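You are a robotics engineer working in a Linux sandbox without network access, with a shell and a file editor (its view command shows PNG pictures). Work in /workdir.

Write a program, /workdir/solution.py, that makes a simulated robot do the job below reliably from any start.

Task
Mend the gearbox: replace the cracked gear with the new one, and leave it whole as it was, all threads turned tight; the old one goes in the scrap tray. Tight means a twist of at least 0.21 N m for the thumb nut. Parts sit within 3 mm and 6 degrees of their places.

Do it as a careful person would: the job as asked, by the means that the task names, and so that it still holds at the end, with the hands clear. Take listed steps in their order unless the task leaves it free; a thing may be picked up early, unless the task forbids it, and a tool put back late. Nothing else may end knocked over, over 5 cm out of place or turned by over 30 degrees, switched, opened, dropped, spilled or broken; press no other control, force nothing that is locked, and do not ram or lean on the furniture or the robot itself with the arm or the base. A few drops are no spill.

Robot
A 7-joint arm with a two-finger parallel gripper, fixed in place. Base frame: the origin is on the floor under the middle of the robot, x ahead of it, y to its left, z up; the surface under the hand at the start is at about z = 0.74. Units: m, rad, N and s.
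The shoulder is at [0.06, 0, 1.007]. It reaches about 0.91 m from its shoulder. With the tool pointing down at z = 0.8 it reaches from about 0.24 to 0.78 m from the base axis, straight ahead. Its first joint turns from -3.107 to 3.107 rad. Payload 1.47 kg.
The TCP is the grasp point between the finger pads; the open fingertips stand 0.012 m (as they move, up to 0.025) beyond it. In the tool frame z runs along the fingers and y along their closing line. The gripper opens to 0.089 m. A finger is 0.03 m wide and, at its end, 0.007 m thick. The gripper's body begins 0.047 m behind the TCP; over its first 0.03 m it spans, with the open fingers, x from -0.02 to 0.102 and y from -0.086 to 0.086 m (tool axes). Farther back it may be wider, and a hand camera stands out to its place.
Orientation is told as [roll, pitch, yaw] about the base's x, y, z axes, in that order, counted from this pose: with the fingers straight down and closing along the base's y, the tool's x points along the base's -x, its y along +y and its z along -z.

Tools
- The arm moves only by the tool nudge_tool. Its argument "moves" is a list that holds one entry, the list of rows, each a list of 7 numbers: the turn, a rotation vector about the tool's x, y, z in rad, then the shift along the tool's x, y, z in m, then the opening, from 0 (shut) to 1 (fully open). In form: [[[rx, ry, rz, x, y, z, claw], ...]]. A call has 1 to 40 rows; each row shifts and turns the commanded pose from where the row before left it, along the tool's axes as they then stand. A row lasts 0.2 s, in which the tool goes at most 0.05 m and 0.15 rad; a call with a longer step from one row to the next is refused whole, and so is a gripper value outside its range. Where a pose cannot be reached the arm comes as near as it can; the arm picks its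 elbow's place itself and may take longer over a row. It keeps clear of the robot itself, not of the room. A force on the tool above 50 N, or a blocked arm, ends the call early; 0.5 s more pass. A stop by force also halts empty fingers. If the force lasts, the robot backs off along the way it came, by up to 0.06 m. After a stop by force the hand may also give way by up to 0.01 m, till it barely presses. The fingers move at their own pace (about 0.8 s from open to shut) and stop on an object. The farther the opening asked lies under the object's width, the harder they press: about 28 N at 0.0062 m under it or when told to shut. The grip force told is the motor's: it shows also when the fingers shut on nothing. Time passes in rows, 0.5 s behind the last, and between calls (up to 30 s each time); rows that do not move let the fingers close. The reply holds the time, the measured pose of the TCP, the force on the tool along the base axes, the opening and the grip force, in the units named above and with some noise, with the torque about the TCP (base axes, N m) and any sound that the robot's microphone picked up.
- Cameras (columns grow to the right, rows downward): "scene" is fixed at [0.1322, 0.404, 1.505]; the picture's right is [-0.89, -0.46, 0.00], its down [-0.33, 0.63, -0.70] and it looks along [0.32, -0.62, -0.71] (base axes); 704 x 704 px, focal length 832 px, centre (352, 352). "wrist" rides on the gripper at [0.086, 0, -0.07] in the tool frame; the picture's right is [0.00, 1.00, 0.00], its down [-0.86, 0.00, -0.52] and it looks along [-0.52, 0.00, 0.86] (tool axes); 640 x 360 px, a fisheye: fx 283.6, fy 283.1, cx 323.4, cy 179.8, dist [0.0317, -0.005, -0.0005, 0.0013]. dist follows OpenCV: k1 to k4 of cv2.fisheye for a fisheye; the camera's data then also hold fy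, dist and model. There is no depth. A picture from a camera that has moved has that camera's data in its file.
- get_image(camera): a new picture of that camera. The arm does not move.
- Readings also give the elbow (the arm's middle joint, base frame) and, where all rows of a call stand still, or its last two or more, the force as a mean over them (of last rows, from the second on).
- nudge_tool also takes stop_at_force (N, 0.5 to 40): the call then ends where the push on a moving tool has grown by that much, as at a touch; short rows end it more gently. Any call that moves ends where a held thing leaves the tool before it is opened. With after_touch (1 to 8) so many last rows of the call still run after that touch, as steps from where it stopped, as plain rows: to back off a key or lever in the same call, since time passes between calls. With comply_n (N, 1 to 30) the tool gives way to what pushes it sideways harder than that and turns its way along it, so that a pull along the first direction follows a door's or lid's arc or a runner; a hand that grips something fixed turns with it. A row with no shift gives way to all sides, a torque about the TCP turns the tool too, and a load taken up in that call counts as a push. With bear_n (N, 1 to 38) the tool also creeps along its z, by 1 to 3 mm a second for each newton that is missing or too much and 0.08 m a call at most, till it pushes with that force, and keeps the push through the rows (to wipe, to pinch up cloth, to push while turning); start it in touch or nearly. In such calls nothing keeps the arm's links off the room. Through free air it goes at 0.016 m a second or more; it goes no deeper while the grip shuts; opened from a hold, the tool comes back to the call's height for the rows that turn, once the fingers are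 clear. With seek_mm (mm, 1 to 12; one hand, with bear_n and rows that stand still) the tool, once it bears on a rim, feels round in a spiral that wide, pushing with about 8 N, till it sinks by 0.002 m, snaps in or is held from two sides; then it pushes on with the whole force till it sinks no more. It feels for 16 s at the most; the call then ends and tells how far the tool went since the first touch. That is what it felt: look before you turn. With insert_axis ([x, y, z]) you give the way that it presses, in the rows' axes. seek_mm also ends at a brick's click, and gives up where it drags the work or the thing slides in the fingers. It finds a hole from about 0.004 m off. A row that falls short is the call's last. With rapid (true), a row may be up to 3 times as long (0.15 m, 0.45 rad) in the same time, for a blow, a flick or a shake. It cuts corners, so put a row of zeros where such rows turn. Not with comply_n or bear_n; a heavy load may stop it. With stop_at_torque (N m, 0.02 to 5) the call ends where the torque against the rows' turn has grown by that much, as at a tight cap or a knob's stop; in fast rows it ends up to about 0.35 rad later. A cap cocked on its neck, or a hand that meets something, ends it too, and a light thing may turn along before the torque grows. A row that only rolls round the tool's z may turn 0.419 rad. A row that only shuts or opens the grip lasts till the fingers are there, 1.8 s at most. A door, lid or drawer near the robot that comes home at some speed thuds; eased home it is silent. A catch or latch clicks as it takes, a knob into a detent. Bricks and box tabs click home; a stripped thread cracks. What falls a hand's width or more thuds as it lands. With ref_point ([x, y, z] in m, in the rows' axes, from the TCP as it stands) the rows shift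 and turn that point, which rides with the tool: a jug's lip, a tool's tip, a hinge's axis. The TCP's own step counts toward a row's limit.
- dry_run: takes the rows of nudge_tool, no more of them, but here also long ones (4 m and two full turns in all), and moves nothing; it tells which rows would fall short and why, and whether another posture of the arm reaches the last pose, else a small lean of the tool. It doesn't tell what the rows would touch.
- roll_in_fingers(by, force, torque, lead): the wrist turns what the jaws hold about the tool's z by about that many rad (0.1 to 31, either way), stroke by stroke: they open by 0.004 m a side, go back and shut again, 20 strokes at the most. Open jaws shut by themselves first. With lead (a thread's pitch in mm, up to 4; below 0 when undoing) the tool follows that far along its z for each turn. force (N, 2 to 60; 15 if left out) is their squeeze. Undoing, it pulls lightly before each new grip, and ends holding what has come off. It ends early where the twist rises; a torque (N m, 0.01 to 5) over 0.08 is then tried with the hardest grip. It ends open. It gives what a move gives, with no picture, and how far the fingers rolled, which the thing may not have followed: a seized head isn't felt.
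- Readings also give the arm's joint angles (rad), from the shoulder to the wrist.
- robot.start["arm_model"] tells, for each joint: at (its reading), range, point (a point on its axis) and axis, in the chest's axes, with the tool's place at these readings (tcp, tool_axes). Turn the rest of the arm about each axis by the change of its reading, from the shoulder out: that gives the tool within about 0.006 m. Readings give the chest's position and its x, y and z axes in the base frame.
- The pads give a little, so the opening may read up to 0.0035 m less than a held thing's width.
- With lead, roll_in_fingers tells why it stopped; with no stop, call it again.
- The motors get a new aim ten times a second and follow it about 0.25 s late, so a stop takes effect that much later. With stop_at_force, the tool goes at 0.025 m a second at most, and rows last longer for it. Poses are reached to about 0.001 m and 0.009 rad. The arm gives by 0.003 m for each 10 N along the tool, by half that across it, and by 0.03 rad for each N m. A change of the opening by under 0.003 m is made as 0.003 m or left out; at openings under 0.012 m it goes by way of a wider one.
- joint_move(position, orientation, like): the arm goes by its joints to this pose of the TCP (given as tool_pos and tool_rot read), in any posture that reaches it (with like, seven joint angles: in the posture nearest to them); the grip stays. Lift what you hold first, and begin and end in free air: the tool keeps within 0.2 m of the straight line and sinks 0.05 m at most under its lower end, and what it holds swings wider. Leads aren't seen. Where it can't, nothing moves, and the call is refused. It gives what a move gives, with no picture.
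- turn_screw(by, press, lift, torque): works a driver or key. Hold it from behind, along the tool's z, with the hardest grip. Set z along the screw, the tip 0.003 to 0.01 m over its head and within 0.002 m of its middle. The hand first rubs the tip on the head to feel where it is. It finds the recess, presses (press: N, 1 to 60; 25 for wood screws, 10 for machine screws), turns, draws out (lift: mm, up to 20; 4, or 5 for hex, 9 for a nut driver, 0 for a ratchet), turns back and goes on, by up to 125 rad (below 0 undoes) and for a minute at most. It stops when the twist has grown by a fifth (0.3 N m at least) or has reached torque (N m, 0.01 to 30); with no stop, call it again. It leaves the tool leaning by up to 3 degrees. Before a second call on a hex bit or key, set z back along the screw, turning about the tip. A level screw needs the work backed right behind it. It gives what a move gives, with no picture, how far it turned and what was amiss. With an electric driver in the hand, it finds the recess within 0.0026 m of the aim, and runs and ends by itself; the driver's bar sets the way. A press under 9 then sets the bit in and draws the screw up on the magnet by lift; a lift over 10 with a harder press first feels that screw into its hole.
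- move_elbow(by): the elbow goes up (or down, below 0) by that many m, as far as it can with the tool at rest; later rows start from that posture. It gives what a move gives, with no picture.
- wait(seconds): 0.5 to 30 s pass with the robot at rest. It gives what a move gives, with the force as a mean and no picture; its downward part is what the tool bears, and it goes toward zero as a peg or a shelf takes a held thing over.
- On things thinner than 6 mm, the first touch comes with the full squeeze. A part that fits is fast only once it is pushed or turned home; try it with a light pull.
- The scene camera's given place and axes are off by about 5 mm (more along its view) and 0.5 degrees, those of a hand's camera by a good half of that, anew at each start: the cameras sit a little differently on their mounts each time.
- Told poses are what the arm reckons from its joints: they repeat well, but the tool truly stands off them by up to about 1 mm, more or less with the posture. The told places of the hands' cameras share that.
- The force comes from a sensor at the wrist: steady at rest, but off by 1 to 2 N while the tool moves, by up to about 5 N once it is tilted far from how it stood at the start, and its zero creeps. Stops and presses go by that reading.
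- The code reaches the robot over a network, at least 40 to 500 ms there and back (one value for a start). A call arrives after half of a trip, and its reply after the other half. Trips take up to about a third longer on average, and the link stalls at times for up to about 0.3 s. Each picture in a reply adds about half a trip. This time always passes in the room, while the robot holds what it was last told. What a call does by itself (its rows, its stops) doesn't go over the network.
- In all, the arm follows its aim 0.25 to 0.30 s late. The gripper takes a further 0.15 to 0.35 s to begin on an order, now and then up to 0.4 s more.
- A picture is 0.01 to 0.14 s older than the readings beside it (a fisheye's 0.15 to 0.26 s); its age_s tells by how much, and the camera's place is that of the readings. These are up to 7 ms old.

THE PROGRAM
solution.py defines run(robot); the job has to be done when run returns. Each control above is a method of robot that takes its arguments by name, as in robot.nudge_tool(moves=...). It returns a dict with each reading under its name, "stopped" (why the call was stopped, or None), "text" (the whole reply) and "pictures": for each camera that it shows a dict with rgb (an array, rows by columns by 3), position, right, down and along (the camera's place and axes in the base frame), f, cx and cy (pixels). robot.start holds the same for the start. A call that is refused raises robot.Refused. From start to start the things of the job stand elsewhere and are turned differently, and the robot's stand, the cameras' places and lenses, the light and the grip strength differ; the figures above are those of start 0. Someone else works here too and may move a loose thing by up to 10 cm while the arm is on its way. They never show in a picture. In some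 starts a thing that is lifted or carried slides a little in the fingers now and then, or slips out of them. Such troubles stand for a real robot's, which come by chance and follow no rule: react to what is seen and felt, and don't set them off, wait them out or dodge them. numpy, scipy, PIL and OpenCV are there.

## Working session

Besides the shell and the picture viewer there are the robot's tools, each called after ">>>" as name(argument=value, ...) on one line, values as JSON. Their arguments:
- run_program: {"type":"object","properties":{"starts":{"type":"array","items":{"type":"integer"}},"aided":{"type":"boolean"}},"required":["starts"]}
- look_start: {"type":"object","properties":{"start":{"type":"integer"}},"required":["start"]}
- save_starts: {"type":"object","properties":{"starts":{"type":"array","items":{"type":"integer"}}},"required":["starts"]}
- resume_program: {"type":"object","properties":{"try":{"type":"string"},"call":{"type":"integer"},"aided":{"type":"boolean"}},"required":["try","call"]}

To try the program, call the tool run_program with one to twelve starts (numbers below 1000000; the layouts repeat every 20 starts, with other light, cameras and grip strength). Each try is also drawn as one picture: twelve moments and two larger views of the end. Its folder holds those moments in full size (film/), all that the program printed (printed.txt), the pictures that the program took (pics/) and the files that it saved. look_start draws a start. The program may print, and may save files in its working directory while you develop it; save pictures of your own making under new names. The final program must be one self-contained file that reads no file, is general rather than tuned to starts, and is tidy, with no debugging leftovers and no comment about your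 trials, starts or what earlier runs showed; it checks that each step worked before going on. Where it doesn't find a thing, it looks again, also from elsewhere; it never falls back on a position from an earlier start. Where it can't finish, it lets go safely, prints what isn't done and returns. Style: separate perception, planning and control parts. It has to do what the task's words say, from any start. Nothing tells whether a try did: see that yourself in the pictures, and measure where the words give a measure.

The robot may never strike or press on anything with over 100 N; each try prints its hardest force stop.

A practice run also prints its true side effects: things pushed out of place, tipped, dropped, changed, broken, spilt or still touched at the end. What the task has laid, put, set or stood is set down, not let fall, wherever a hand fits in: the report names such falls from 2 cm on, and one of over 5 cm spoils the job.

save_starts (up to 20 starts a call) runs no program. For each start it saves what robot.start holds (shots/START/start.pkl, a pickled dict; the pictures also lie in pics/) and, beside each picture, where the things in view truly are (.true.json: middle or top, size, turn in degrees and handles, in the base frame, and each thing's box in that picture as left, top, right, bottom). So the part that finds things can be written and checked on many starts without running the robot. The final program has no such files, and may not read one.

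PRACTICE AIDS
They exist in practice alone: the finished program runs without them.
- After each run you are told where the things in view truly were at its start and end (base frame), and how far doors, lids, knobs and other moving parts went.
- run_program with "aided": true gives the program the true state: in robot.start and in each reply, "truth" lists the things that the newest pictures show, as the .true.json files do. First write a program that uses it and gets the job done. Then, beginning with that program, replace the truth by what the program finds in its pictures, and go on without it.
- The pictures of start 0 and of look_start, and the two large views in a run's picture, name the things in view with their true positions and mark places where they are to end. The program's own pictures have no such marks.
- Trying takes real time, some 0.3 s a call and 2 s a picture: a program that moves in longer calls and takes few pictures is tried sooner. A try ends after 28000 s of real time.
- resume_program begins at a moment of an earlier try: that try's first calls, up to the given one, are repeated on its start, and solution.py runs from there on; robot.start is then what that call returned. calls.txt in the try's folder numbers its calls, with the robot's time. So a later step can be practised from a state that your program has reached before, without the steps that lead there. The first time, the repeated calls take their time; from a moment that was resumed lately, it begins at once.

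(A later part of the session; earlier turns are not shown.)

```bash
cd /workdir; ls src dev bak runs | head -100; wc -l src/*; cat src/a_head.py
```

```text
bak:
src_v1

dev:
build.sh
cam.py
colstat.py
e1.py
e10.py
e2.py
e3.py
e4.py
e5.py
e6.py
e7.py
e8.py
e9.py
lib0.py
mont.py
mounts.pkl
pics.py
q.py
sol.py
t1.py
t2.py
t3.py
t4.py
t5.py
t6.py
trace.py

runs:
002_start0
003_start0
004_start0
005_start0
006_start0
007_start0
008_start0
009_start0
010_start1
010_start10
010_start15
010_start16
010_start2
010_start4
010_start5
010_start8
011_start0
011_start1
011_start5
012_start1
012_start10
012_start11
012_start12
012_start13
012_start2
012_start3
012_start4
012_start6
012_start7
012_start8
012_start9
013_start14
013_start7
014_start7

src:
a_head.py
b_perception.py
c_planning.py
d_control.py
e_job.py
  141 src/a_head.py
  484 src/b_perception.py
  252 src/c_planning.py
  190 src/d_control.py
  487 src/e_job.py
 1554 total
"""Mend the gearbox: swap its cracked gear for the new one and close it up again.

The file has five parts: the things of the job, perception, planning, control and the job itself.
Lengths are in metres and angles in radians; places are in the base frame unless said otherwise.
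"""
from dataclasses import dataclass, field

import cv2
import numpy as np
from scipy import ndimage, optimize
from scipy.spatial.transform import Rotation

# ======================================================================================
# The things of the job
# ======================================================================================

X, Y, Z = np.eye(3)

NOMINAL_TABLE = 0.74        # the true height is felt before the work begins
STUD_STATION = 0.092        # the studs, along the box from its middle
SHAFT_PITCH = 0.042
STUD_TOP = 0.082            # heights over the table
SHAFT_TOP = 0.068
PLATE_TOP = 0.016
PLATE_HALF = (0.112, 0.036)
THREAD_PITCH = 0.00125
TEETH = 22
WHEEL_TOP = 0.008           # a gear's big wheel, over the gear's foot
BORE = 0.0043               # radius of the holes in gears, nuts and cover
COVER_HALF = (0.106, 0.019)
COVER_HOLES = (-STUD_STATION, -SHAFT_PITCH, 0.0, SHAFT_PITCH, STUD_STATION)
TRAY_HALF = (0.065, 0.055)
TRAY_FLOOR = 0.004

FULL_OPENING = 0.089
FINGERTIP = 0.0245          # beyond the TCP, with the fingers half open or less


@dataclass(frozen=True)
class Kind:
    """What is known of a sort of thing before it is seen."""
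    shape: str
    hue: tuple              # middle and half width, in degrees
    radius: float
    height: float
    width: float = 0.0      # between the fingers
    depth: float = 0.0      # how far the fingertips go below its top
    seat: float = 0.0       # its foot over the table, when it sits in the gearbox
    discs: tuple = ()       # a round thing's body: radius, from and to height; the widest first

    @property
    def middle(self):
        """The height of the middle of its widest part."""
        return sum(self.discs[0][1:]) / 2 if self.discs else self.height / 2

    @property
    def post(self):
        """The top of the shaft or studs that it goes on, over the table."""
        return SHAFT_TOP if self.shape == "gear" else STUD_TOP

    @property
    def grip_height(self):
        """The TCP over the thing's foot while it is held."""
        return self.height - self.depth + FINGERTIP


def gear_kind(hue, height, depth, seat, pinion=True):
    discs = [(0.028, 0.0, WHEEL_TOP), (0.009, WHEEL_TOP, height)] + [(0.015, WHEEL_TOP, 0.02)] * pinion
    return Kind("gear", hue, 0.030, height, 0.0175, depth, seat, tuple(discs))


GREEN = gear_kind((137, 20), 0.024, 0.012, 0.037, pinion=False)
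BLUE = gear_kind((226, 15), 0.034, 0.012, 0.027)
CRACKED = gear_kind((24, 4), 0.044, 0.016, 0.017)
NEW = gear_kind((12, 3), 0.044, 0.016, 0.017)
NUT = Kind("nut", (41, 12), 0.0148, 0.017, 0.029, 0.013, 0.070, ((0.0146, 0.006, 0.017), (0.0085, 0.0, 0.006)))
COVER = Kind("cover", (205, 30), COVER_HALF[1], 0.008, 0.038, 0.007, 0.062)
TRAY = Kind("tray", (-1, 3), TRAY_HALF[1], 0.030)


def turn_about(axis, angle):
    return Rotation.from_rotvec(np.multiply.outer(angle, axis)).as_matrix()


def wrap(angle, period=2 * np.pi):
    return (angle + period / 2) % period - period / 2


def flat_distance(a, b):
    return float(np.hypot(a[0] - b[0], a[1] - b[1]))


@dataclass(frozen=True)
class Pose:
    """A frame. A thing's frame stands in the middle of its foot, with z up through it."""
    pos: np.ndarray
    axes: np.ndarray = field(default_factory=lambda: np.eye(3))

    @classmethod
    def upright(cls, pos, yaw=0.0):
        return cls(np.array(pos, float), turn_about(Z, yaw))

    @property
    def yaw(self):
        return float(np.arctan2(self.axes[1, 0], self.axes[0, 0]))

    @property
    def tilt(self):
        return float(np.arccos(np.clip(self.axes[2, 2], -1, 1)))

    def place(self, points):
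        return self.pos + np.asarray(points, float) @ self.axes.T

    def local(self, points):
        return (np.asarray(points, float) - self.pos) @ self.axes

    def compose(self, inner):
        return Pose(self.place(inner.pos), self.axes @ inner.axes)

    def relative(self, other):
        return Pose(self.local(other.pos), self.axes.T @ other.axes)


@dataclass(eq=False)
class Part:
    """One loose thing, where it was last known to be, and its station along the box."""
    name: str
    kind: Kind
    station: float = 0.0
    pose: Pose = None
    mounted: bool = False
    astray: bool = False    # it may have fallen or been knocked, and has to be found anew


class Trouble(Exception):
    """A step did not work."""


class Slipped(Trouble):
    """The thing in the hand has left it."""
```

```bash
cd /workdir; cat src/b_perception.py
```

```text
# ======================================================================================
# Perception
# ======================================================================================

class Camera:
    """The geometry of one picture. `mount` corrects the told place: a shift and a turn."""

    def __init__(self, picture, mount=np.zeros(6)):
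        told = np.column_stack([picture["right"], picture["down"], picture["along"]])
        told = Rotation.from_matrix(told).as_matrix()
        self.pose = Pose(np.asarray(picture["position"]) + told @ mount[:3],
                         told @ Rotation.from_rotvec(mount[3:]).as_matrix())
        self.focal = np.array([picture["f"], picture.get("fy", picture["f"])])
        self.centre = np.array([picture["cx"], picture["cy"]])
        self.fisheye = picture["dist"] if picture.get("model") == "fisheye" else None

    def project(self, points):
        q = self.pose.local(points)
        if self.fisheye is None:
            return q[..., :2] / np.maximum(q[..., 2:], 1e-6) * self.focal + self.centre
        radius = np.hypot(q[..., 0], q[..., 1]) + 1e-12
        angle = np.arctan2(radius, q[..., 2])
        bent = angle * np.polyval([*self.fisheye[::-1], 1.0], angle ** 2)
        return q[..., :2] * (bent / radius)[..., None] * self.focal + self.centre


def table_colour(rgb):
    """The commonest greyish colour in a picture, which serves as its white."""
    pixels = cv2.resize(rgb, None, fx=0.25, fy=0.25, interpolation=cv2.INTER_AREA)
    pixels = pixels.reshape(-1, 3).astype(np.float32) + 1
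    tint = np.log(pixels[:, [0, 2]] / pixels[:, [1]])
    usable = (pixels.min(1) > 45) & (pixels.max(1) < 240) & (np.abs(tint).max(1) < 0.35)
    chosen = usable if usable.any() else np.ones(len(pixels), bool)
    for width in (0.1, 0.05, 0.04, 0.04):
        close = usable & (np.linalg.norm(tint - np.median(tint[chosen], 0), axis=1) < width)
        chosen = close if close.any() else chosen
    return np.median(pixels[chosen], 0)


def box_points(xs, ys, zs):
    axes = [np.linspace(*ends, 4) for ends in (xs, ys, zs)]
    return np.stack(np.meshgrid(*axes), -1).reshape(-1, 3)


def finger_blocks(opening):
    """Blocks in the tool frame that enclose the fingers, their links and the palm."""
    inner = opening / 2
    tip = np.interp(opening, [0.05, FULL_OPENING], [0.0255, 0.015])
    blocks = [box_points((-0.014, 0.014), (inner, inner + 0.0095), (-0.025, tip)),
              box_points((-0.014, 0.014), (inner, inner + 0.016), (-0.025, tip - 0.016)),
              box_points((-0.016, 0.016), (inner + 0.004, inner + 0.023), (-0.04, tip - 0.037)),
              box_points((-0.016, 0.016), (inner + 0.004, inner + 0.04), (-0.06, tip - 0.056)),
              box_points((-0.020, 0.022), (0.0, 0.06), (-0.06, -0.046))]
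    return [block * [1, side, 1] for block in blocks for side in (1, -1)]


class View:
    """A white-balanced picture that can be read at points in space."""

    def __init__(self, picture, mount=np.zeros(6), tool=None, opening=FULL_OPENING):
        self.picture, self.tool, self.opening = picture, tool, opening
        self.camera = Camera(picture, mount)
        rgb = np.ascontiguousarray(picture["rgb"])
        self.colour = cv2.GaussianBlur(rgb.astype(np.float32), (0, 0), 0.7) / table_colour(rgb)
        self.hidden = np.zeros(rgb.shape[:2], np.uint8)
        self.channels = {}
        if self.camera.fisheye is not None:
            rows, columns = np.indices(self.hidden.shape)
            rim = np.hypot(columns - self.camera.centre[0], rows - self.camera.centre[1])
            self.hidden[rim > 0.475 * rgb.shape[1]] = 1
        if tool is not None:
            for block in finger_blocks(opening):
                self.hide(tool.place(block))

    def remounted(self, mount):
        return View(self.picture, mount, self.tool, self.opening)

    def hide(self, points):
        """Leave out what lies within the outline of these points."""
        hull = cv2.convexHull(np.round(self.camera.project(points)).astype(np.int32))
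        cv2.fillConvexPoly(self.hidden, hull, 1)
        cv2.polylines(self.hidden, [hull], True, 1, 3)
        self.channels.clear()

    def channel(self, name):
        """One number for each pixel; NaN where the room is hidden."""
        if name not in self.channels:
            image = self._compute(*name).astype(np.float32)
            self.channels[name] = np.where(self.hidden, np.float32("nan"), image)
        return self.channels[name]

    def _compute(self, what, kind=None):
        if what == "light":
            return np.minimum(self.colour.mean(2), 1.4)
        smooth = cv2.GaussianBlur(self.colour, (0, 0), 1.0) + 0.05
        if what == "bluish":
            return np.clip(np.log(smooth[..., 2] / smooth[..., 0]), -0.03, 0.13)
        if what == "plain":
            light = np.log(smooth.mean(2))
            slope = np.hypot(*np.gradient(light))
            grey = np.log(smooth.max(2) / smooth.min(2)) < 0.11
            return grey & (light > -0.65) & (slope < 0.035)
        hue, saturation, value = cv2.split(cv2.cvtColor(self.colour, cv2.COLOR_RGB2HSV))
        off = np.maximum(np.abs(wrap(hue - kind.hue[0], 360)) - kind.hue[1], 0)
        glare = (kind is NUT) & (np.abs(hue - 56) < 16) & (saturation > 0.12) & (value > 1.3)
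        if what == "paint":
            return np.maximum(saturation * value * np.exp(-(off / 8) ** 2), 0.5 * glare)
        tinted = glare | (off < 2.5) & (saturation > 0.27) & (value > 0.25)
        if what == "patch":
            return np.where(~tinted & (value < 0.45), np.nan, tinted)
        return tinted

    def read(self, name, points):
        """The channel at an array of points (rows by columns by 3)."""
        pixels = self.camera.project(points).astype(np.float32)
        return cv2.remap(self.channel(name), pixels, None, cv2.INTER_LINEAR,
                         borderMode=cv2.BORDER_CONSTANT, borderValue=float("nan"))


def level_grid(centre, z, reach, step):
    """Points on a level square, indexed by x and y."""
    line = np.arange(-reach, reach + step / 2, step)
    xs, ys = np.meshgrid(centre[0] + line, centre[1] + line, indexing="ij")
    return np.stack([xs, ys, np.full_like(xs, z)], -1)


# ---------------------------------------------------------------- patterns and their fit

@dataclass
class Pattern:
    """Points on a thing and how a channel should vary over them.

    `ripple` is a part of that variation whose phase is unknown, as with a gear's teeth.
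    """
    channel: tuple
    points: np.ndarray
    shade: np.ndarray
    ripple: np.ndarray = None
    weight: float = 1.0

    def scores(self, views, positions, axes):
        """The mean correlation with the pictures, for each of many poses."""
        return np.mean([self._correlations(view, positions, axes) for view in views], 0)

    def _correlations(self, view, positions, axes):
        values = view.read(self.channel, positions[:, None] + self.points @ axes.transpose(0, 2, 1))
        seen = np.isfinite(values)
        count = seen.sum(1) + 1e-9
        values = np.where(seen, values, 0)
        values = (values - (values.sum(1) / count)[:, None]) * seen
        match = values @ self.shade
        power = seen @ self.shade ** 2 - (seen @ self.shade) ** 2 / count
        if self.ripple is not None:
            match += np.hypot(values @ self.ripple.real, values @ self.ripple.imag)
            power += seen @ np.abs(self.ripple) ** 2 / 2
        correlation = match / np.sqrt(np.maximum(power, 0) * (values ** 2).sum(1) + 1e-9)
        return correlation * np.minimum(count / (0.35 * len(self.points)), 1)


def rings(radii, count, height, centre=0.0):
    radius, angle = (a.ravel() for a in np.meshgrid(radii, np.arange(count) * 2 * np.pi / count))
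    points = np.column_stack([centre + radius * np.cos(angle), radius * np.sin(angle),
                              np.full_like(radius, height)])
    return points, radius, angle


def hole_pattern(channel, height, centre=0.0, weight=1.0):
    points, radius, _ = rings(np.arange(0.0012, 0.0075, 0.0007), 24, height, centre)
    return Pattern(channel, points, np.tanh((radius - BORE) / 0.0006), weight=weight)


def wheel_pattern(kind):
    points, radius, angle = rings(np.arange(0.022, 0.0331, 0.0012), 5 * TEETH, WHEEL_TOP)
    filled = np.interp(radius, [0.0238, 0.025, 0.0292, 0.0305], [1.0, 0.66, 0.3, 0.0])
    ripple = 2 / np.pi * np.sin(np.pi * filled) * np.exp(1j * TEETH * angle)
    return Pattern(("paint", kind), points, filled, ripple)


def knurl_pattern(kind):
    points, radius, _ = rings(np.arange(0.0105, 0.021, 0.0015), 36, kind.height - 0.005)
    return Pattern(("tinted", kind), points, -np.tanh((radius - kind.radius - 0.0005) / 0.002),
                   weight=0.3)


def outline(half, inset=0.0, step=0.004):
    """Points along a rectangle round the origin."""
    a, b = half[0] - inset, half[1] - inset
    xs = np.linspace(-a, a, int(2 * half[0] / step) + 1)
    ys = np.linspace(-b, b, int(2 * half[1] / step) + 1)
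    return np.array([(x, side * b, 0) for x in xs for side in (1, -1)]
                    + [(side * a, y, 0) for y in ys for side in (1, -1)])


def edge_pattern(channel, half, height, insets, step=0.004):
    bands = [outline(half, inset, step) + height * Z for inset in insets]
    shade = np.repeat(np.tanh(np.array(insets) / (0.3 * max(insets))), len(bands[0]))
    return Pattern(channel, np.vstack(bands), shade)


def patterns_of(kind):
    if kind.shape == "gear":
        return [wheel_pattern(kind), hole_pattern(("paint", kind), kind.height, weight=0.7)]
    if kind.shape == "nut":
        return [hole_pattern(("paint", kind), kind.height), knurl_pattern(kind)]
    if kind.shape == "cover":
        holes = [hole_pattern(("light",), kind.height, centre, 0.2) for centre in COVER_HOLES]
        insets = (-0.005, -0.003, -0.001, 0.001, 0.003, 0.005)
        return [edge_pattern(("bluish",), COVER_HALF, kind.height - 0.002, insets, 0.002), *holes]
    insets = (-0.012, -0.007, -0.002, 0.002, 0.007, 0.012)
    return [edge_pattern(("tinted", kind), TRAY_HALF, kind.height - 0.004, insets)]


def minimum_near(function, start, step, most=None):
    simplex = start + np.vstack([np.zeros(len(start)), np.eye(len(start))]) * step
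    return optimize.minimize(function, start, method="Nelder-Mead",
                             options=dict(initial_simplex=simplex, xatol=step / 20, fatol=2e-4, maxfev=most))


def fit_pose(views, patterns, start, shifts, turns=()):
    """Move a thing's pose till its patterns match the pictures best.

    `shifts` and `turns` are vectors: each is a way the pose may move, and its length how far.
    Gives the pose and each pattern's score.
    """
    twists = np.array([[*s, 0, 0, 0] for s in shifts] + [[0, 0, 0, *t] for t in turns])

    def poses(amounts):
        twist = np.atleast_2d(amounts) @ twists
        return start.pos + twist[:, :3], Rotation.from_rotvec(twist[:, 3:]).as_matrix() @ start.axes

    def misfit(amounts):
        tried = poses(amounts)
        return -sum(p.weight * p.scores(views, *tried) for p in patterns)

    line = np.linspace(-1, 1, {1: 41, 2: 19, 3: 9}[len(twists)])
    grid = np.stack(np.meshgrid(*[line] * len(twists)), -1).reshape(-1, len(twists))
    best = grid[np.argmin(misfit(grid))]
    best = minimum_near(lambda a: misfit(a)[0] + max(np.abs(a).max() - 1.3, 0), best, (line[1] - line[0]) / 2).x
    positions, axes = poses(best)
    return Pose(positions[0], axes[0]), [float(p.scores(views, positions, axes)[0]) for p in patterns]


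# ---------------------------------------------------------------- finding things

GOOD_MATCH = {"gear": (0.6, 0.5), "nut": (0.65, 0.4), "cover": (0.55,), "tray": (0.6,)}


def is_match(kind, scores):
    return all(score > least for score, least in zip(scores, GOOD_MATCH[kind.shape]))


def peaks(response, least, apart):
    """Indices of the local maxima of a map, the highest first."""
    found = np.argwhere((response == ndimage.maximum_filter(response, apart)) & (response > least))
    kept = []
    for index in sorted(map(tuple, found), key=lambda i: -response[i]):
        if all(np.hypot(index[0] - k[0], index[1] - k[1]) > apart / 2 for k in kept):
            kept.append(index)
    return kept


def round_blobs(view, kind, foot, centre, reach):
    """Places where a patch of the thing's colour and size shows."""
    step = 0.002
    grid = level_grid(centre, foot + min(kind.height, 0.014), reach, step)
    mask = np.nan_to_num(view.read(("tinted", kind), grid))
    size = kind.radius / step
    distance = np.hypot(*np.mgrid[-int(2 * size):int(2 * size) + 1, -int(2 * size):int(2 * size) + 1])
    inside, around = distance < size, (distance > 1.4 * size) & (distance < 2 * size)
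    response = cv2.filter2D(mask, -1, inside / inside.sum() - around / around.sum(),
                            borderType=cv2.BORDER_CONSTANT)
    return [Pose.upright([*grid[i][:2], foot]) for i in peaks(response, 0.25, int(2 * size))[:8]]


def oblong_blobs(view, kind, foot, centre, reach):
    """Places and headings where a rectangle of the thing's colour and size shows."""
    step = 0.003
    half, name = (COVER_HALF, ("bluish",)) if kind is COVER else (TRAY_HALF, ("tinted", kind))
    grid = level_grid(centre, foot + 0.7 * kind.height, reach + half[0], step)
    image = view.read(name, grid)
    if kind is COVER:
        image = np.clip(image, 0, 0.08) / 0.08
    image = np.nan_to_num(image)
    window = level_grid((0, 0), 0, step * int(1.5 * half[0] / step), step)
    headings = np.arange(0, np.pi, np.pi / 36)
    responses = []
    for heading in headings:
        beyond = (np.abs(Pose.upright(np.zeros(3), heading).local(window)[..., :2]) - half).max(-1)
        inside, around = beyond < 0, (beyond > 0.004) & (beyond < 0.016)
        responses.append(cv2.filter2D(image, -1, inside / inside.sum() - around / around.sum(),
                                      borderType=cv2.BORDER_CONSTANT))
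    best, heading = np.max(responses, 0), headings[np.argmax(responses, 0)]
    return [Pose.upright([*grid[i][:2], foot], heading[i]) for i in peaks(best, 0.25, 25)[:3]]


def measure(view, kind, guess, slack=0.008):
    """The exact pose of an upright thing near a guess, or None if it does not show there."""
    turns = {"cover": [0.06 * Z], "tray": [0.15 * Z]}.get(kind.shape, [])
    slack = 0.022 if kind is TRAY else slack
    pose, scores = fit_pose([view], patterns_of(kind), guess, [slack * X, slack * Y], turns)
    return pose if is_match(kind, scores) else None


def find_all(view, kind, foot, centre, reach):
    """Every upright thing of a kind that stands at height `foot` within reach of a place."""
    blobs = round_blobs if kind.shape in ("gear", "nut") else oblong_blobs
    found = (measure(view, kind, guess) for guess in blobs(view, kind, foot, centre, reach))
    return sorted((p for p in found if p is not None), key=lambda p: flat_distance(p.pos, centre))


def rise_over_seat(views, kind, seat):
    """How high over its seat a thing hangs on its shaft or studs, or None if it is not on them."""
    half = (kind.post - kind.seat) / 2
    pose, scores = fit_pose(views, patterns_of(kind)[:1], Pose(seat.pos + half * Z, seat.axes), [(half + 0.006) * Z])
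    rise = pose.pos[2] - seat.pos[2]
    return rise if scores[0] > (0.4 if kind is COVER else 0.55) and -0.004 < rise < 2 * half - 0.002 else None


def shift_in_hand(view, kind, in_hand):
    """How far along the tool's x a held thing shows from where it should, or None if it does not show."""
    patterns = patterns_of(kind)[{"gear": slice(2), "nut": slice(1), "cover": slice(2, 5)}[kind.shape]]
    pose, scores = fit_pose([view], patterns, view.tool.compose(in_hand), [0.006 * view.tool.axes[:, 0]])
    return view.tool.local(pose.pos)[0] - in_hand.pos[0] if np.mean(scores) > 0.45 else None


def find_gearbox(view, table):
    """The box's frame, x pointing from the green gear to the cracked one, or None.

    It shows as two nuts the right way apart, with the gears' colours between them.
    """
    nuts = [p.pos for p in round_blobs(view, NUT, table + NUT.seat, (0.45, 0.0), 0.75)]
    best, best_score = None, 0.0
    for first in nuts:
        for second in nuts:
            error = abs(flat_distance(first, second) - 2 * STUD_STATION)
            if error > 0.018:
                continue
            way = second - first
            box = Pose.upright([*(first + way / 2)[:2], table], np.arctan2(way[1], way[0]))
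            shares = []
            for kind, station in ((GREEN, -SHAFT_PITCH), (BLUE, 0.0)):
                disc = rings(np.arange(0.01, 0.032, 0.003), 36, kind.seat + WHEEL_TOP, station)[0]
                shares.append(np.nan_to_num(view.read(("tinted", kind), box.place(disc)[None])).mean())
            score = min(shares) * (1 - error / 0.03)
            if min(shares) > 0.02 and score > best_score:
                best, best_score = box, score
    return best


def calibrate(sightings, studs, height):
    """Solve for the hand camera's mount and the two studs' places.

    A sighting is a picture, a stud's number and the pixel of the hole in that stud's nut,
    whose top is at `height`. Gives the mount, the places and the error left, in pixels.
    """
    def errors(unknown):
        places = unknown[6:].reshape(2, 2)
        return np.concatenate([Camera(picture, unknown[:6]).project([*places[stud], height]) - pixel
                               for picture, stud, pixel in sightings])

    def residuals(unknown):
        spacing = flat_distance(unknown[6:8], unknown[8:]) - 2 * STUD_STATION
        return np.r_[errors(unknown) / 0.4, unknown[:3] / 0.005, unknown[3:6] / 0.008, spacing / 0.0005]

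    unknown = optimize.least_squares(residuals, np.r_[np.zeros(6), np.ravel(studs)],
                                     loss="soft_l1", x_scale=0.001).x
    return unknown[:6], unknown[6:].reshape(2, 2), float(np.median(np.abs(errors(unknown))))


# ---------------------------------------------------------------- things that lie anyhow

def rims_of(kind):
    """A thing's body as convex pieces, each given by points along its rims."""
    if kind.discs:
        return np.array([np.vstack([rings([radius], 20, z)[0] for z in ends]) for radius, *ends in kind.discs])
    cuts = np.linspace(-COVER_HALF[0], COVER_HALF[0], 7)
    return np.array([[(x, side * COVER_HALF[1], z) for x in ends for side in (1, -1) for z in (0, kind.height)]
                     for ends in zip(cuts, cuts[1:])])


class Outline:
    """Compares a round thing's outline with the patch of its colour near a place in some pictures."""

    def __init__(self, views, kind, place, table):
        self.kind, self.place, self.table, self.rims = kind, place, table, rims_of(kind)
        self.windows = []
        for view in views:
            camera = view.camera
            half = int(1.1 * camera.focal[0] * (kind.radius + kind.height) / np.linalg.norm(place - camera.pose.pos))
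            corner = np.round(camera.project(place)) - half
            patch = cv2.warpAffine(view.channel(("patch", kind)), np.c_[np.eye(2), -corner], (2 * half, 2 * half),
                                   flags=cv2.INTER_NEAREST, borderValue=float("nan"))
            self.windows.append((camera, corner, np.isfinite(patch), np.nan_to_num(patch)))

    def overlap(self, pose):
        points, shared, joint = pose.place(self.rims), 0.0, 1.0
        for camera, corner, seen, patch in self.windows:
            drawn = np.zeros(patch.shape, np.uint8)
            for piece in np.round(16 * (camera.project(points) - corner)).astype(np.int32):
                cv2.fillConvexPoly(drawn, cv2.convexHull(piece), 1, shift=4)
            inside = patch[drawn > 0].sum()
            shared += inside
            joint += patch.sum() + np.count_nonzero(seen & (drawn > 0)) - inside
        return shared / joint

    def merit(self, pose):
        """The overlap, a little less for a thing that floats and much less for one in the table."""
        gap = pose.place(self.rims)[..., 2].min() - self.table
        return self.overlap(pose) - 12 * np.clip(gap - 0.001, 0, 0.003) - 30 * max(-gap - 0.001, 0)

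    def _pose(self, amounts, axes):
        axes = axes @ Rotation.from_rotvec([*0.3 * amounts[3:], 0]).as_matrix()
        return Pose(self.place + 0.008 * amounts[:3] - self.kind.middle * axes[:, 2], axes)

    def best_pose(self):
        """The pose that fits best, and its merit."""
        ways = [turn_about(Z, heading) @ turn_about(Y, tilt) for tilt in np.linspace(0, np.pi, 7)
                for heading in np.linspace(0, 2 * np.pi, 1 + int(9 * np.sin(tilt)), endpoint=False)]
        rough = [minimum_near(lambda a: -self.merit(self._pose(np.r_[a, 0, 0], axes)), np.zeros(3), 1.0, 30)
                 for axes in ways]
        fits = []
        for index in np.argsort([fit.fun for fit in rough])[:5]:
            amounts = np.r_[rough[index].x, 0, 0]
            for step in (0.6, 0.3):
                amounts = minimum_near(lambda a: -self.merit(self._pose(a, ways[index])), amounts, step, 200).x
            fits.append(self._pose(amounts, ways[index]))
        best = max(fits, key=self.merit)
        return best, self.merit(best)


def find_fallen(views, kind, centre, reach, table, is_possible):
    """The pose of a round thing that may lie any way up and on top of others, or None."""
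    step = 0.004
    grid = np.array([level_grid(centre, table + z, reach, step) for z in np.arange(0.004, 0.12, step)])
    looks = np.array([[view.read(("tinted", kind), level) for level in grid] for view in views])
    seen = np.isfinite(looks).sum(0)
    solid = np.nan_to_num(looks).sum(0) / np.maximum(seen, 1) * (seen >= 2) > 0.8
    size = 0.5 * kind.radius / step
    response = ndimage.gaussian_filter(solid.astype(np.float32), size, mode="constant")
    level, flat = response.argmax(0), response.max(0)
    places = [grid[(level[i], *i)] for i in peaks(flat, 0.08, int(4 * size))]
    fits = [Outline(views, kind, place, table).best_pose() for place in list(filter(is_possible, places))[:3]]
    pose, merit = max(fits, key=lambda fit: fit[1], default=(None, 0.0))
    return pose if merit > 0.45 else None


# ---------------------------------------------------------------- the table, and the cameras

class TableMap:
    """Which parts of the table round the gearbox are seen to be bare."""
    STEP = 0.005

    def __init__(self, views, box):
        self.grid = level_grid(box.pos, box.pos[2], 0.42, self.STEP)
        looks = np.array([view.read(("plain",), self.grid) for view in views])
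        self.seen = np.isfinite(looks).any(0)
        bare = ndimage.binary_opening(self.seen & ~(looks < 0.5).any(0), iterations=2)
        labels, count = ndimage.label(bare)
        near = np.linalg.norm(self.grid - box.pos, axis=-1) < 0.2
        sizes = ndimage.sum(near, labels, np.arange(1, count + 1))
        self.bare = np.isin(labels, 1 + np.flatnonzero(sizes > 0.3 * sizes.max(initial=0)))


class Eyes:
    """Takes pictures. The hand camera's place is tied to the TCP's reading."""

    def __init__(self, robot, arm):
        self.robot, self.arm = robot, arm
        self.mount = np.zeros(6)
        first = robot.start.get("pictures", {}).get("wrist") or self._picture("wrist")
        self.tcp_in_camera = Camera(first).pose.local(arm.tool.pos)

    def _picture(self, camera):
        return self.robot.get_image(camera=camera)["pictures"][camera]

    def scene(self):
        return View(self._picture("scene"))

    def wrist(self):
        picture, tool = self._picture("wrist"), self.arm.tool
        position = tool.pos - Camera(picture).pose.axes @ self.tcp_in_camera
        return View({**picture, "position": position}, self.mount, tool, self.arm.opening)
```

```bash
cd /workdir; cat src/c_planning.py src/d_control.py
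```

```text
# ======================================================================================
# Planning
# ======================================================================================

SHOULDER = np.array([0.06, 0.0])
REACH = (0.30, 0.70)        # where parts may be laid, from the base's axis
WRIST_LIMIT = 2.75
LEANS = (-0.35, 1.25)       # how far the hand can lean close to the table: camera down, camera up
HEADROOM = 0.098            # whatever travels stays this far over the table
HAND_SWEEP = 0.125          # the radius that the hand's body and camera need to turn all round


def hand_axes(yaw, lean=0.0):
    """The tool's axes. Its back leans towards `yaw`, and the camera is on the other side."""
    return turn_about(Z, yaw) @ turn_about(Y, lean) @ np.diag([-1.0, 1.0, -1.0])


def bearing(pos):
    return float(np.arctan2(pos[1] - SHOULDER[1], pos[0] - SHOULDER[0]))


def wrist_for(pos, yaw):
    """The last joint's angle with the elbow up and the hand at this place and yaw."""
    return wrap(np.pi + bearing(pos) - yaw)


def yaw_for(pos, wrist):
    return wrap(np.pi + bearing(pos) - wrist)


def turning_cost(pos, yaw, wrist):
    """What it costs to take up a yaw, coming from a wrist angle."""
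    wanted = wrist_for(pos, yaw)
    return abs(wanted - wrist) + 1000 * (abs(wanted) > WRIST_LIMIT - 0.2)


def righting_lean(in_hand):
    """The hand's lean at which a thing held in this pose would be upright."""
    return wrap(np.arctan2(in_hand.axes[0, 2], -in_hand.axes[2, 2]) - 1.0) + 1.0


@dataclass(frozen=True)
class Stance:
    """A place and attitude of the hand, and the width of what is between the fingers there."""
    pos: np.ndarray
    yaw: float
    lean: float
    width: float

    @property
    def tool(self):
        return Pose(self.pos, hand_axes(self.yaw, self.lean))


def open_width(width):
    return width + 0.015


def finger_drop(lean):
    """How far the lowest corner of the fingers lies under the TCP."""
    return FINGERTIP * np.cos(lean) + 0.015 * abs(np.sin(lean))


def load_drop(kind, in_hand, lean):
    """How far the lowest point of a held thing, or of the fingers, lies under the TCP."""
    points = in_hand.place(rims_of(kind)) @ hand_axes(0.0, lean).T
    return max(-points[..., 2].min(), finger_drop(lean))


def hand_slabs(opening):
    """The hand as slabs in the tool frame: from x, to x, half width in y, and front in z."""
    half = opening / 2
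    return [(-0.015, 0.015, half + 0.008, FINGERTIP), (-0.015, 0.015, half + 0.016, 0.008),
            (-0.018, 0.018, half + 0.024, -0.012), (-0.02, 0.02, min(half + 0.045, 0.086), -0.027),
            (-0.03, 0.102, 0.086, -0.047), (-0.05, 0.05, 0.05, -0.10)]


def clearance(obstacles, stance):
    """How far the open hand stays from the nearest of some points, each the top of something."""
    x, y, z = stance.tool.local(obstacles).T
    return min(np.max([near - x, x - far, np.abs(y) - half, z - front], 0).min(initial=1.0)
               for near, far, half, front in hand_slabs(open_width(stance.width)))


def top_points(kind, pose):
    """Points along the upper edges of a thing."""
    if kind.discs:
        return pose.place(np.vstack([rings([radius + 0.002], 20, top)[0] for radius, _, top in kind.discs]))
    return pose.place(outline(COVER_HALF if kind is COVER else TRAY_HALF, step=0.008) + kind.height * Z)


def distance_to(kind, pose, points):
    """How far points lie outside a thing's footprint."""
    local = Pose.upright(pose.pos, pose.yaw).local(points)[..., :2]
    if kind.discs:
        return np.linalg.norm(local, axis=-1) - kind.radius
    return (np.abs(local) - (COVER_HALF if kind is COVER else TRAY_HALF)).max(-1)


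def grips_on(kind, pose):
    """Ways to take a thing that lies anyhow: the fingertips' place, yaw, lean and width.

    The fingers come along its axis as usual where they can, or else across its widest disc.
    """
    axis = pose.axes[:, 2]
    if kind is COVER:
        yaws = pose.yaw + np.array([0, np.pi])
    elif np.sin(pose.tilt) < 0.15:
        yaws = np.arange(24) * np.pi / 12
    else:
        yaws = np.arctan2(axis[1], axis[0]) + np.array([0, np.pi])
    for yaw in yaws:
        along = np.arctan2(axis @ turn_about(Z, yaw)[:, 0], axis[2])
        lean = np.clip(along, *LEANS)
        if abs(along - lean) < 0.25:
            yield pose.place((kind.height - kind.depth) * Z), yaw, lean, kind.width
        if kind.discs and pose.tilt > 0.5:
            for lean in (-0.25, 0.0):
                tip = pose.place(kind.middle * Z) + 0.33 * kind.radius * hand_axes(yaw, lean)[:, 2]
                yield tip, yaw, lean, 2 * kind.radius - 0.0007


class Layout:
    """What stands where on the table, and the choices that follow from that."""

    def __init__(self, box, table_map, parts):
        self.box, self.map, self.parts = box, table_map, parts
        self.table = box.pos[2]
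        self.spots = {}
        self.clutter = self._clutter()
        grid, depth = self.map.grid[::2, ::2], self.clutter[::2, ::2]
        flank = (depth > 0) & (depth < 0.125)
        self.strangers = grid[flank] + np.outer(2.2 * depth[flank], Z)

    def _clutter(self):
        """For each cell, how deep it lies within something else that stands on the table.

        Such things are taken to rise steeply from their outline.
        """
        local = self.box.local(self.map.grid)
        known = np.linalg.norm(np.maximum(np.abs(local[..., :2]) - PLATE_HALF, 0), axis=-1) < 0.05
        for part in self.parts:
            if part.pose is not None and not part.mounted:
                known |= distance_to(part.kind, part.pose, self.map.grid) < 0.03
        nearward = local[..., 1] * np.sign(self.box.local(np.zeros(3))[1])
        known |= nearward > np.percentile(nearward[self.map.bare], 99) - 0.015
        return ndimage.distance_transform_edt(self.map.seen & ~self.map.bare & ~known) * self.map.STEP

    def seat(self, part):
        return self.box.compose(Pose(np.array([part.station, 0.0, part.kind.seat])))

    def is_over_box(self, pos):
        return bool(np.all(np.abs(self.box.local(pos)[:2]) < np.add(PLATE_HALF, 0.02)))

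    def could_be_at(self, part, pos):
        """False within the clutter and at the part's twin."""
        cell = np.round((pos[:2] - self.map.grid[0, 0, :2]) / self.map.STEP).astype(int)
        twins = [p for p in self.parts if p is not part and p.kind is part.kind]
        return (self.clutter[tuple(np.clip(cell, 0, len(self.clutter) - 1))] < 0.02
                and all(flat_distance(pos, twin.pose.pos) > 0.015 for twin in twins))

    def obstacles(self, but):
        """The tops of the gearbox and of the loose things, save one."""
        points = [outline(PLATE_HALF, inset, 0.008) + PLATE_TOP * Z for inset in (0.0, 0.015)]
        for station in COVER_HOLES:
            stud = abs(station) == STUD_STATION
            points.append(rings([0.008 if stud else 0.004], 8, STUD_TOP if stud else SHAFT_TOP, station)[0])
        return np.vstack([self.box.place(np.vstack(points))]
                         + [top_points(p.kind, p.pose) for p in self.parts if p is not but])

    def turning_height(self, place):
        """The TCP's height from which on the hand may face any way over a place."""
        near = np.linalg.norm(self.strangers[:, :2] - place[:2], axis=1) < HAND_SWEEP
        return self.strangers[near, 2].max(initial=0.0) - 0.035

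    def _roominess(self, obstacles, stance):
        return 3 * min(clearance(obstacles, stance), 0.010) + min(clearance(self.strangers, stance), 0.02)

    def hand_yaw(self, part, pose, wrist):
        """The hand's yaw for an upright part: roomy first, then with the wrist near an angle."""
        kind, obstacles = part.kind, self.obstacles(part)
        tcp = pose.pos + kind.grip_height * Z
        yaws = pose.yaw + np.array([0, np.pi]) if kind is COVER else self.box.yaw + np.arange(24) * np.pi / 12
        return max(yaws, key=lambda yaw: (self._roominess(obstacles, Stance(tcp, yaw, 0.0, kind.width))
                                          - 0.002 * turning_cost(tcp, yaw, wrist)))

    def box_yaw(self, part, wrist):
        """The yaw at which the fingers close across the box, the nearer way round."""
        return min((self.box.yaw, self.box.yaw + np.pi), key=lambda yaw: turning_cost(self.seat(part).pos, yaw, wrist))

    def ways_to_seize(self, part, pose):
        """Stances for taking a fallen part, the best first: roomy, and fit to set it upright."""
        obstacles, rated = self.obstacles(part), []
        for tip, yaw, lean, width in grips_on(part.kind, pose):
            tcp = tip - FINGERTIP * hand_axes(yaw, lean)[:, 2]
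            tcp[2] = max(tcp[2], self.table + finger_drop(lean) + 0.0012)
            stance = Stance(tcp, yaw, lean, width)
            righting = righting_lean(stance.tool.relative(pose))
            left = abs(righting - np.clip(righting, *LEANS))
            rated.append((self._roominess(obstacles, stance) - 0.01 * left - 0.002 * abs(lean)
                          - 0.0003 * min(turning_cost(tcp, yaw, 0.0), 30), stance))
        return [stance for _, stance in sorted(rated, key=lambda pair: -pair[0])]

    def ways_to_stand(self, part, in_hand, width, wrist):
        """Stances that set a seized part on a bare spot, as upright as the hand can."""
        kind, lean = part.kind, float(np.clip(righting_lean(in_hand), *LEANS))
        obstacles = np.vstack([self.obstacles(part), self.strangers])
        height = self.table + load_drop(kind, in_hand, lean)
        for spot in self.free_spots(part, 3):
            yaws = self.box.yaw + np.arange(0, 2 * np.pi, np.pi if kind is COVER else np.pi / 6)
            for yaw in sorted(yaws, key=lambda yaw: turning_cost(spot.pos, yaw, wrist * (lean < 0.5))):
                tcp = spot.pos - hand_axes(yaw, lean) @ in_hand.place(kind.middle * Z)
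                stance = Stance(np.array([*tcp[:2], height]), yaw, lean, width)
                if abs(wrist_for(tcp, yaw)) < WRIST_LIMIT and clearance(obstacles, stance) > 0.012:
                    yield stance

    def free_spots(self, part, stride=1):
        """Bare, reachable places for a part, the handiest first."""
        grid, kind = self.map.grid, part.kind
        room = ndimage.distance_transform_edt(np.pad(self.map.bare, 1))[1:-1, 1:-1] * self.map.STEP
        for other in self.parts:
            for pose in (other.pose, self.spots.get(other)):
                if other is not part and pose is not None:
                    room = np.minimum(room, distance_to(other.kind, pose, grid))
        if kind is COVER:
            along = self.box.axes[:2, 0] / self.map.STEP
            room = np.min([ndimage.shift(room, along * station, order=0)
                           for station in np.linspace(-0.09, 0.09, 7)], 0)
        grid, room = grid[::stride, ::stride].reshape(-1, 3), room[::stride, ::stride].ravel()
        radius = np.linalg.norm(grid[:, :2], axis=1)
        cost = (np.linalg.norm(grid - self.seat(part).pos, axis=1)
                + 0.5 * np.maximum(radius - np.linalg.norm(self.box.pos[:2]), 0)
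                + 3.0 * np.maximum(kind.radius + 0.04 - room, 0))
        usable = (room > kind.radius + 0.02) & (radius > REACH[0]) & (radius < REACH[1])
        return (Pose(pos, self.box.axes) for pos in grid[usable][np.argsort(cost[usable])])

    def choose_spot(self, part):
        """Reserve a place for a part where the hand has room, also with the gearbox closed."""
        kind = part.kind
        tall = np.vstack([self.strangers] + [top_points(p.kind, self.seat(p)) for p in self.parts
                                             if p.kind in (NUT, COVER)])
        for spot in self.free_spots(part):
            tcp = spot.pos + kind.grip_height * Z
            if any(clearance(tall, Stance(tcp, self.box.yaw + half, 0.0, kind.width)) > 0.008 for half in (0, np.pi)):
                self.spots[part] = spot
                return spot
        raise Trouble(f"there is no room on the table for the {part.name}")

    def rule_out(self, pose, kind):
        self.map.bare &= distance_to(kind, pose, self.map.grid) > 0


# ======================================================================================
# Control
# ======================================================================================

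class Arm:
    """Moves the hand and watches over what it holds."""
    ROW_SHIFT, ROW_TURN, ROW_ROLL, MOST_ROWS = 0.04, 0.14, 0.4, 36

    def __init__(self, robot):
        self.robot = robot
        self.reading = robot.start if "tool_pos" in robot.start else robot.wait(seconds=0.5)
        self.claw = min(self.opening / FULL_OPENING, 1.0)
        self.lean = 0.0
        self.held_width = None

    # ------------------------------------------------------------ readings

    @property
    def tool(self):
        turn = Rotation.from_euler("xyz", self.reading["tool_rot"]).as_matrix()
        return Pose(np.array(self.reading["tool_pos"], float), turn @ hand_axes(0.0))

    @property
    def yaw(self):
        closing = self.tool.axes[:, 1]
        return float(np.arctan2(-closing[0], closing[1]))

    @property
    def height(self):
        return self.reading["tool_pos"][2]

    @property
    def opening(self):
        return self.reading["grip_width"]

    @property
    def wrist(self):
        """The last joint's angle as it would be with the elbow up."""
        joint = self.reading["joint angles"][6]
        return joint + wrap(wrist_for(self.tool.pos, self.yaw) - joint)

    @property
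    def is_twisted(self):
        """Whether the elbow has wandered off to the side."""
        return abs(self.reading["joint angles"][2]) > 1.0

    @property
    def lift_force(self):
        return self.reading.get("mean force", self.reading["ft_force"])[2]

    # ------------------------------------------------------------ calls

    def _call(self, control, **arguments):
        try:
            self.reading = control(**arguments)
        except self.robot.Refused as refusal:
            raise Trouble(f"the robot refused: {refusal}") from refusal
        stopped = self.reading["stopped"]
        if self.held_width is not None and (self.opening < self.held_width - 0.006 or "left the tool" in (stopped or "")):
            self.held_width = None
            raise Slipped("it slipped out of the fingers")
        return stopped

    def _send(self, rows, rest=0, **options):
        """Run rows of turn and shift. Gives the reason if the call was stopped."""
        rows = [[*map(float, row), self.claw] for row in list(rows) + [np.zeros(6)] * rest]
        return self._call(self.robot.nudge_tool, moves=[rows], **options)

    def _glide(self, pos, turn, count, rest):
        """Shift, yaw and take up the wanted lean, easing in and out."""
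        start, shift = self.tool.axes, pos - self.tool.pos
        leaning = Rotation.from_matrix(start.T @ hand_axes(self.yaw, self.lean)).as_rotvec()
        count = max(count, int(1.3 * (abs(turn) + np.linalg.norm(leaning)) / self.ROW_TURN) + 1)
        even = np.arange(1, count + 1) / count
        rows, axes, done = [], start, 0.0
        for share in even - 0.045 * np.sin(2 * np.pi * even):
            after = turn_about(Z, turn * share) @ start @ turn_about(leaning, share)
            rows.append([*Rotation.from_matrix(axes.T @ after).as_rotvec(), *(axes.T @ shift) * (share - done)])
            axes, done = after, share
        return self._send(rows, rest)

    # ------------------------------------------------------------ through free air

    def turn_to(self, pos, yaw):
        """The turn about the vertical that leads to a yaw at a place, with the wrist in its range."""
        return self.wrist + wrap(bearing(pos) - bearing(self.tool.pos)) - wrist_for(pos, yaw)

    def move(self, pos, yaw=None, rest=1):
        """Go in a straight line; a large turn is mostly made before setting off."""
        pos = np.array(pos, float)
        count = min(int(1.3 * np.linalg.norm(pos - self.tool.pos) / self.ROW_SHIFT) + 2, self.MOST_ROWS)
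        turn = 0.0 if yaw is None else self.turn_to(pos, yaw)
        excess = abs(turn) - count * self.ROW_TURN / 1.3
        if excess > 0.4:
            self.roll(-np.sign(turn) * excess)
            turn = self.turn_to(pos, yaw)
        stopped = self._glide(pos, turn, count, rest)
        if stopped or np.linalg.norm(self.tool.pos - pos) > 0.015:
            raise Trouble(f"the arm did not get to {np.round(pos, 3)}: {stopped or 'out of reach'}")

    def rise_to(self, z):
        if self.height < z - 0.003:
            self.move([*self.tool.pos[:2], z], rest=0)

    def lean_to(self, lean):
        if lean != self.lean:
            self.lean = lean
            self.move(self.tool.pos)

    def swing(self, pos, yaw):
        """Go by the joints into the posture with the elbow up. Only high over the table."""
        self.lean = 0.0
        self._call(self.robot.joint_move, position=[float(v) for v in pos], orientation=[0.0, 0.0, float(wrap(yaw))],
                   like=[bearing(pos), 0.1, 0.0, 1.9, 0.0, 1.1, float(wrist_for(pos, yaw))])

    def can_take_up(self, stance, over):
        """Whether the arm can go over a stance at a height, lean there and sink into it."""
        upright, leaning = hand_axes(stance.yaw), stance.tool.axes
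        above = self.tool.local([*stance.pos[:2], over])
        rows = [[0, 0, -self.turn_to(stance.pos, stance.yaw), *above],
                [*Rotation.from_matrix(upright.T @ leaning).as_rotvec(), 0, 0, 0],
                [0, 0, 0, *leaning[2] * (stance.pos[2] - over)]]
        try:
            reply = self.robot.dry_run(moves=[[[*map(float, row), self.claw] for row in rows]])
        except self.robot.Refused:
            return False
        return not reply.get("would fall short")

    # ------------------------------------------------------------ close to things

    def align(self, target, point=np.zeros(3), yaw=None, within=0.0008):
        """Bring a point of the tool frame exactly over a place, by small steps."""
        for _ in range(5):
            error = (np.asarray(target) - self.tool.place(point)) * [1, 1, 0]
            turn = 0.0 if yaw is None else wrap(yaw - self.yaw)
            if np.linalg.norm(error) < within and abs(turn) < 0.004:
                return
            count = int(max(np.linalg.norm(error) / self.ROW_SHIFT, abs(turn) / self.ROW_TURN)) + 1
            error = error if np.linalg.norm(error) > 0.003 else 0.55 * error
            self._send([[0, 0, -0.8 * turn / count, *(self.tool.axes.T @ error) / count]] * count, rest=1)

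    def slide(self, rise, step=0.004, rest=0, **options):
        """Go straight up or down. Gives the reason if it was stopped."""
        count = min(int(abs(rise) / step) + 1, self.MOST_ROWS)
        return self._send([[0, 0, 0, *(self.tool.axes[2] * rise / count)]] * count, rest, **options)

    def feel_down(self, z, enough, force=4.0, step=0.002):
        """Sink towards `z`; true if something bears. A touch above `enough` is tried once more."""
        for _ in range(5):
            before = self.height
            if not self.slide(z - before, step, stop_at_force=force):
                return False
            if self.height < enough or before - self.height < 0.0007:
                break
        return True

    def draw_up(self, z):
        """Lift what is held to a height, without forcing it. False if it sticks."""
        return any(not self.slide(z - self.height, 0.005, stop_at_force=10) for _ in range(3))

    def feel_for_hole(self):
        self._send([], rest=3, bear_n=5, seek_mm=5)

    def roll(self, angle, sink=0.0, pace=ROW_ROLL, **options):
        """Turn about the fingers' own axis; positive is the way that tightens a nut."""
        count = min(int(abs(angle) / pace) + 1, self.MOST_ROWS)
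        return self._send([[0, 0, angle / count, 0, 0, sink / count]] * count, **options)

    # ------------------------------------------------------------ the fingers

    def set_opening(self, width):
        self.held_width = None
        self.claw = min(width / FULL_OPENING, 1.0)
        self._send([], rest=1)

    def grip(self, width):
        """Shut the fingers on something that should be this wide."""
        self.set_opening(0.0)
        if abs(self.opening - width) > 0.004:
            raise Trouble(f"the fingers shut to {self.opening:.3f} m, not {width:.3f} m")
        self.held_width = self.opening

    def tighten(self, torque):
        """Twist a nut with the hardest grip. True if the twist rose to the torque."""
        self.held_width = None
        self._call(self.robot.roll_in_fingers, by=1.5, force=60, torque=torque, lead=1000 * THREAD_PITCH)
        self.claw = min(self.opening / FULL_OPENING, 1.0)
        return "rose to the torque" in self.reading["text"]
```

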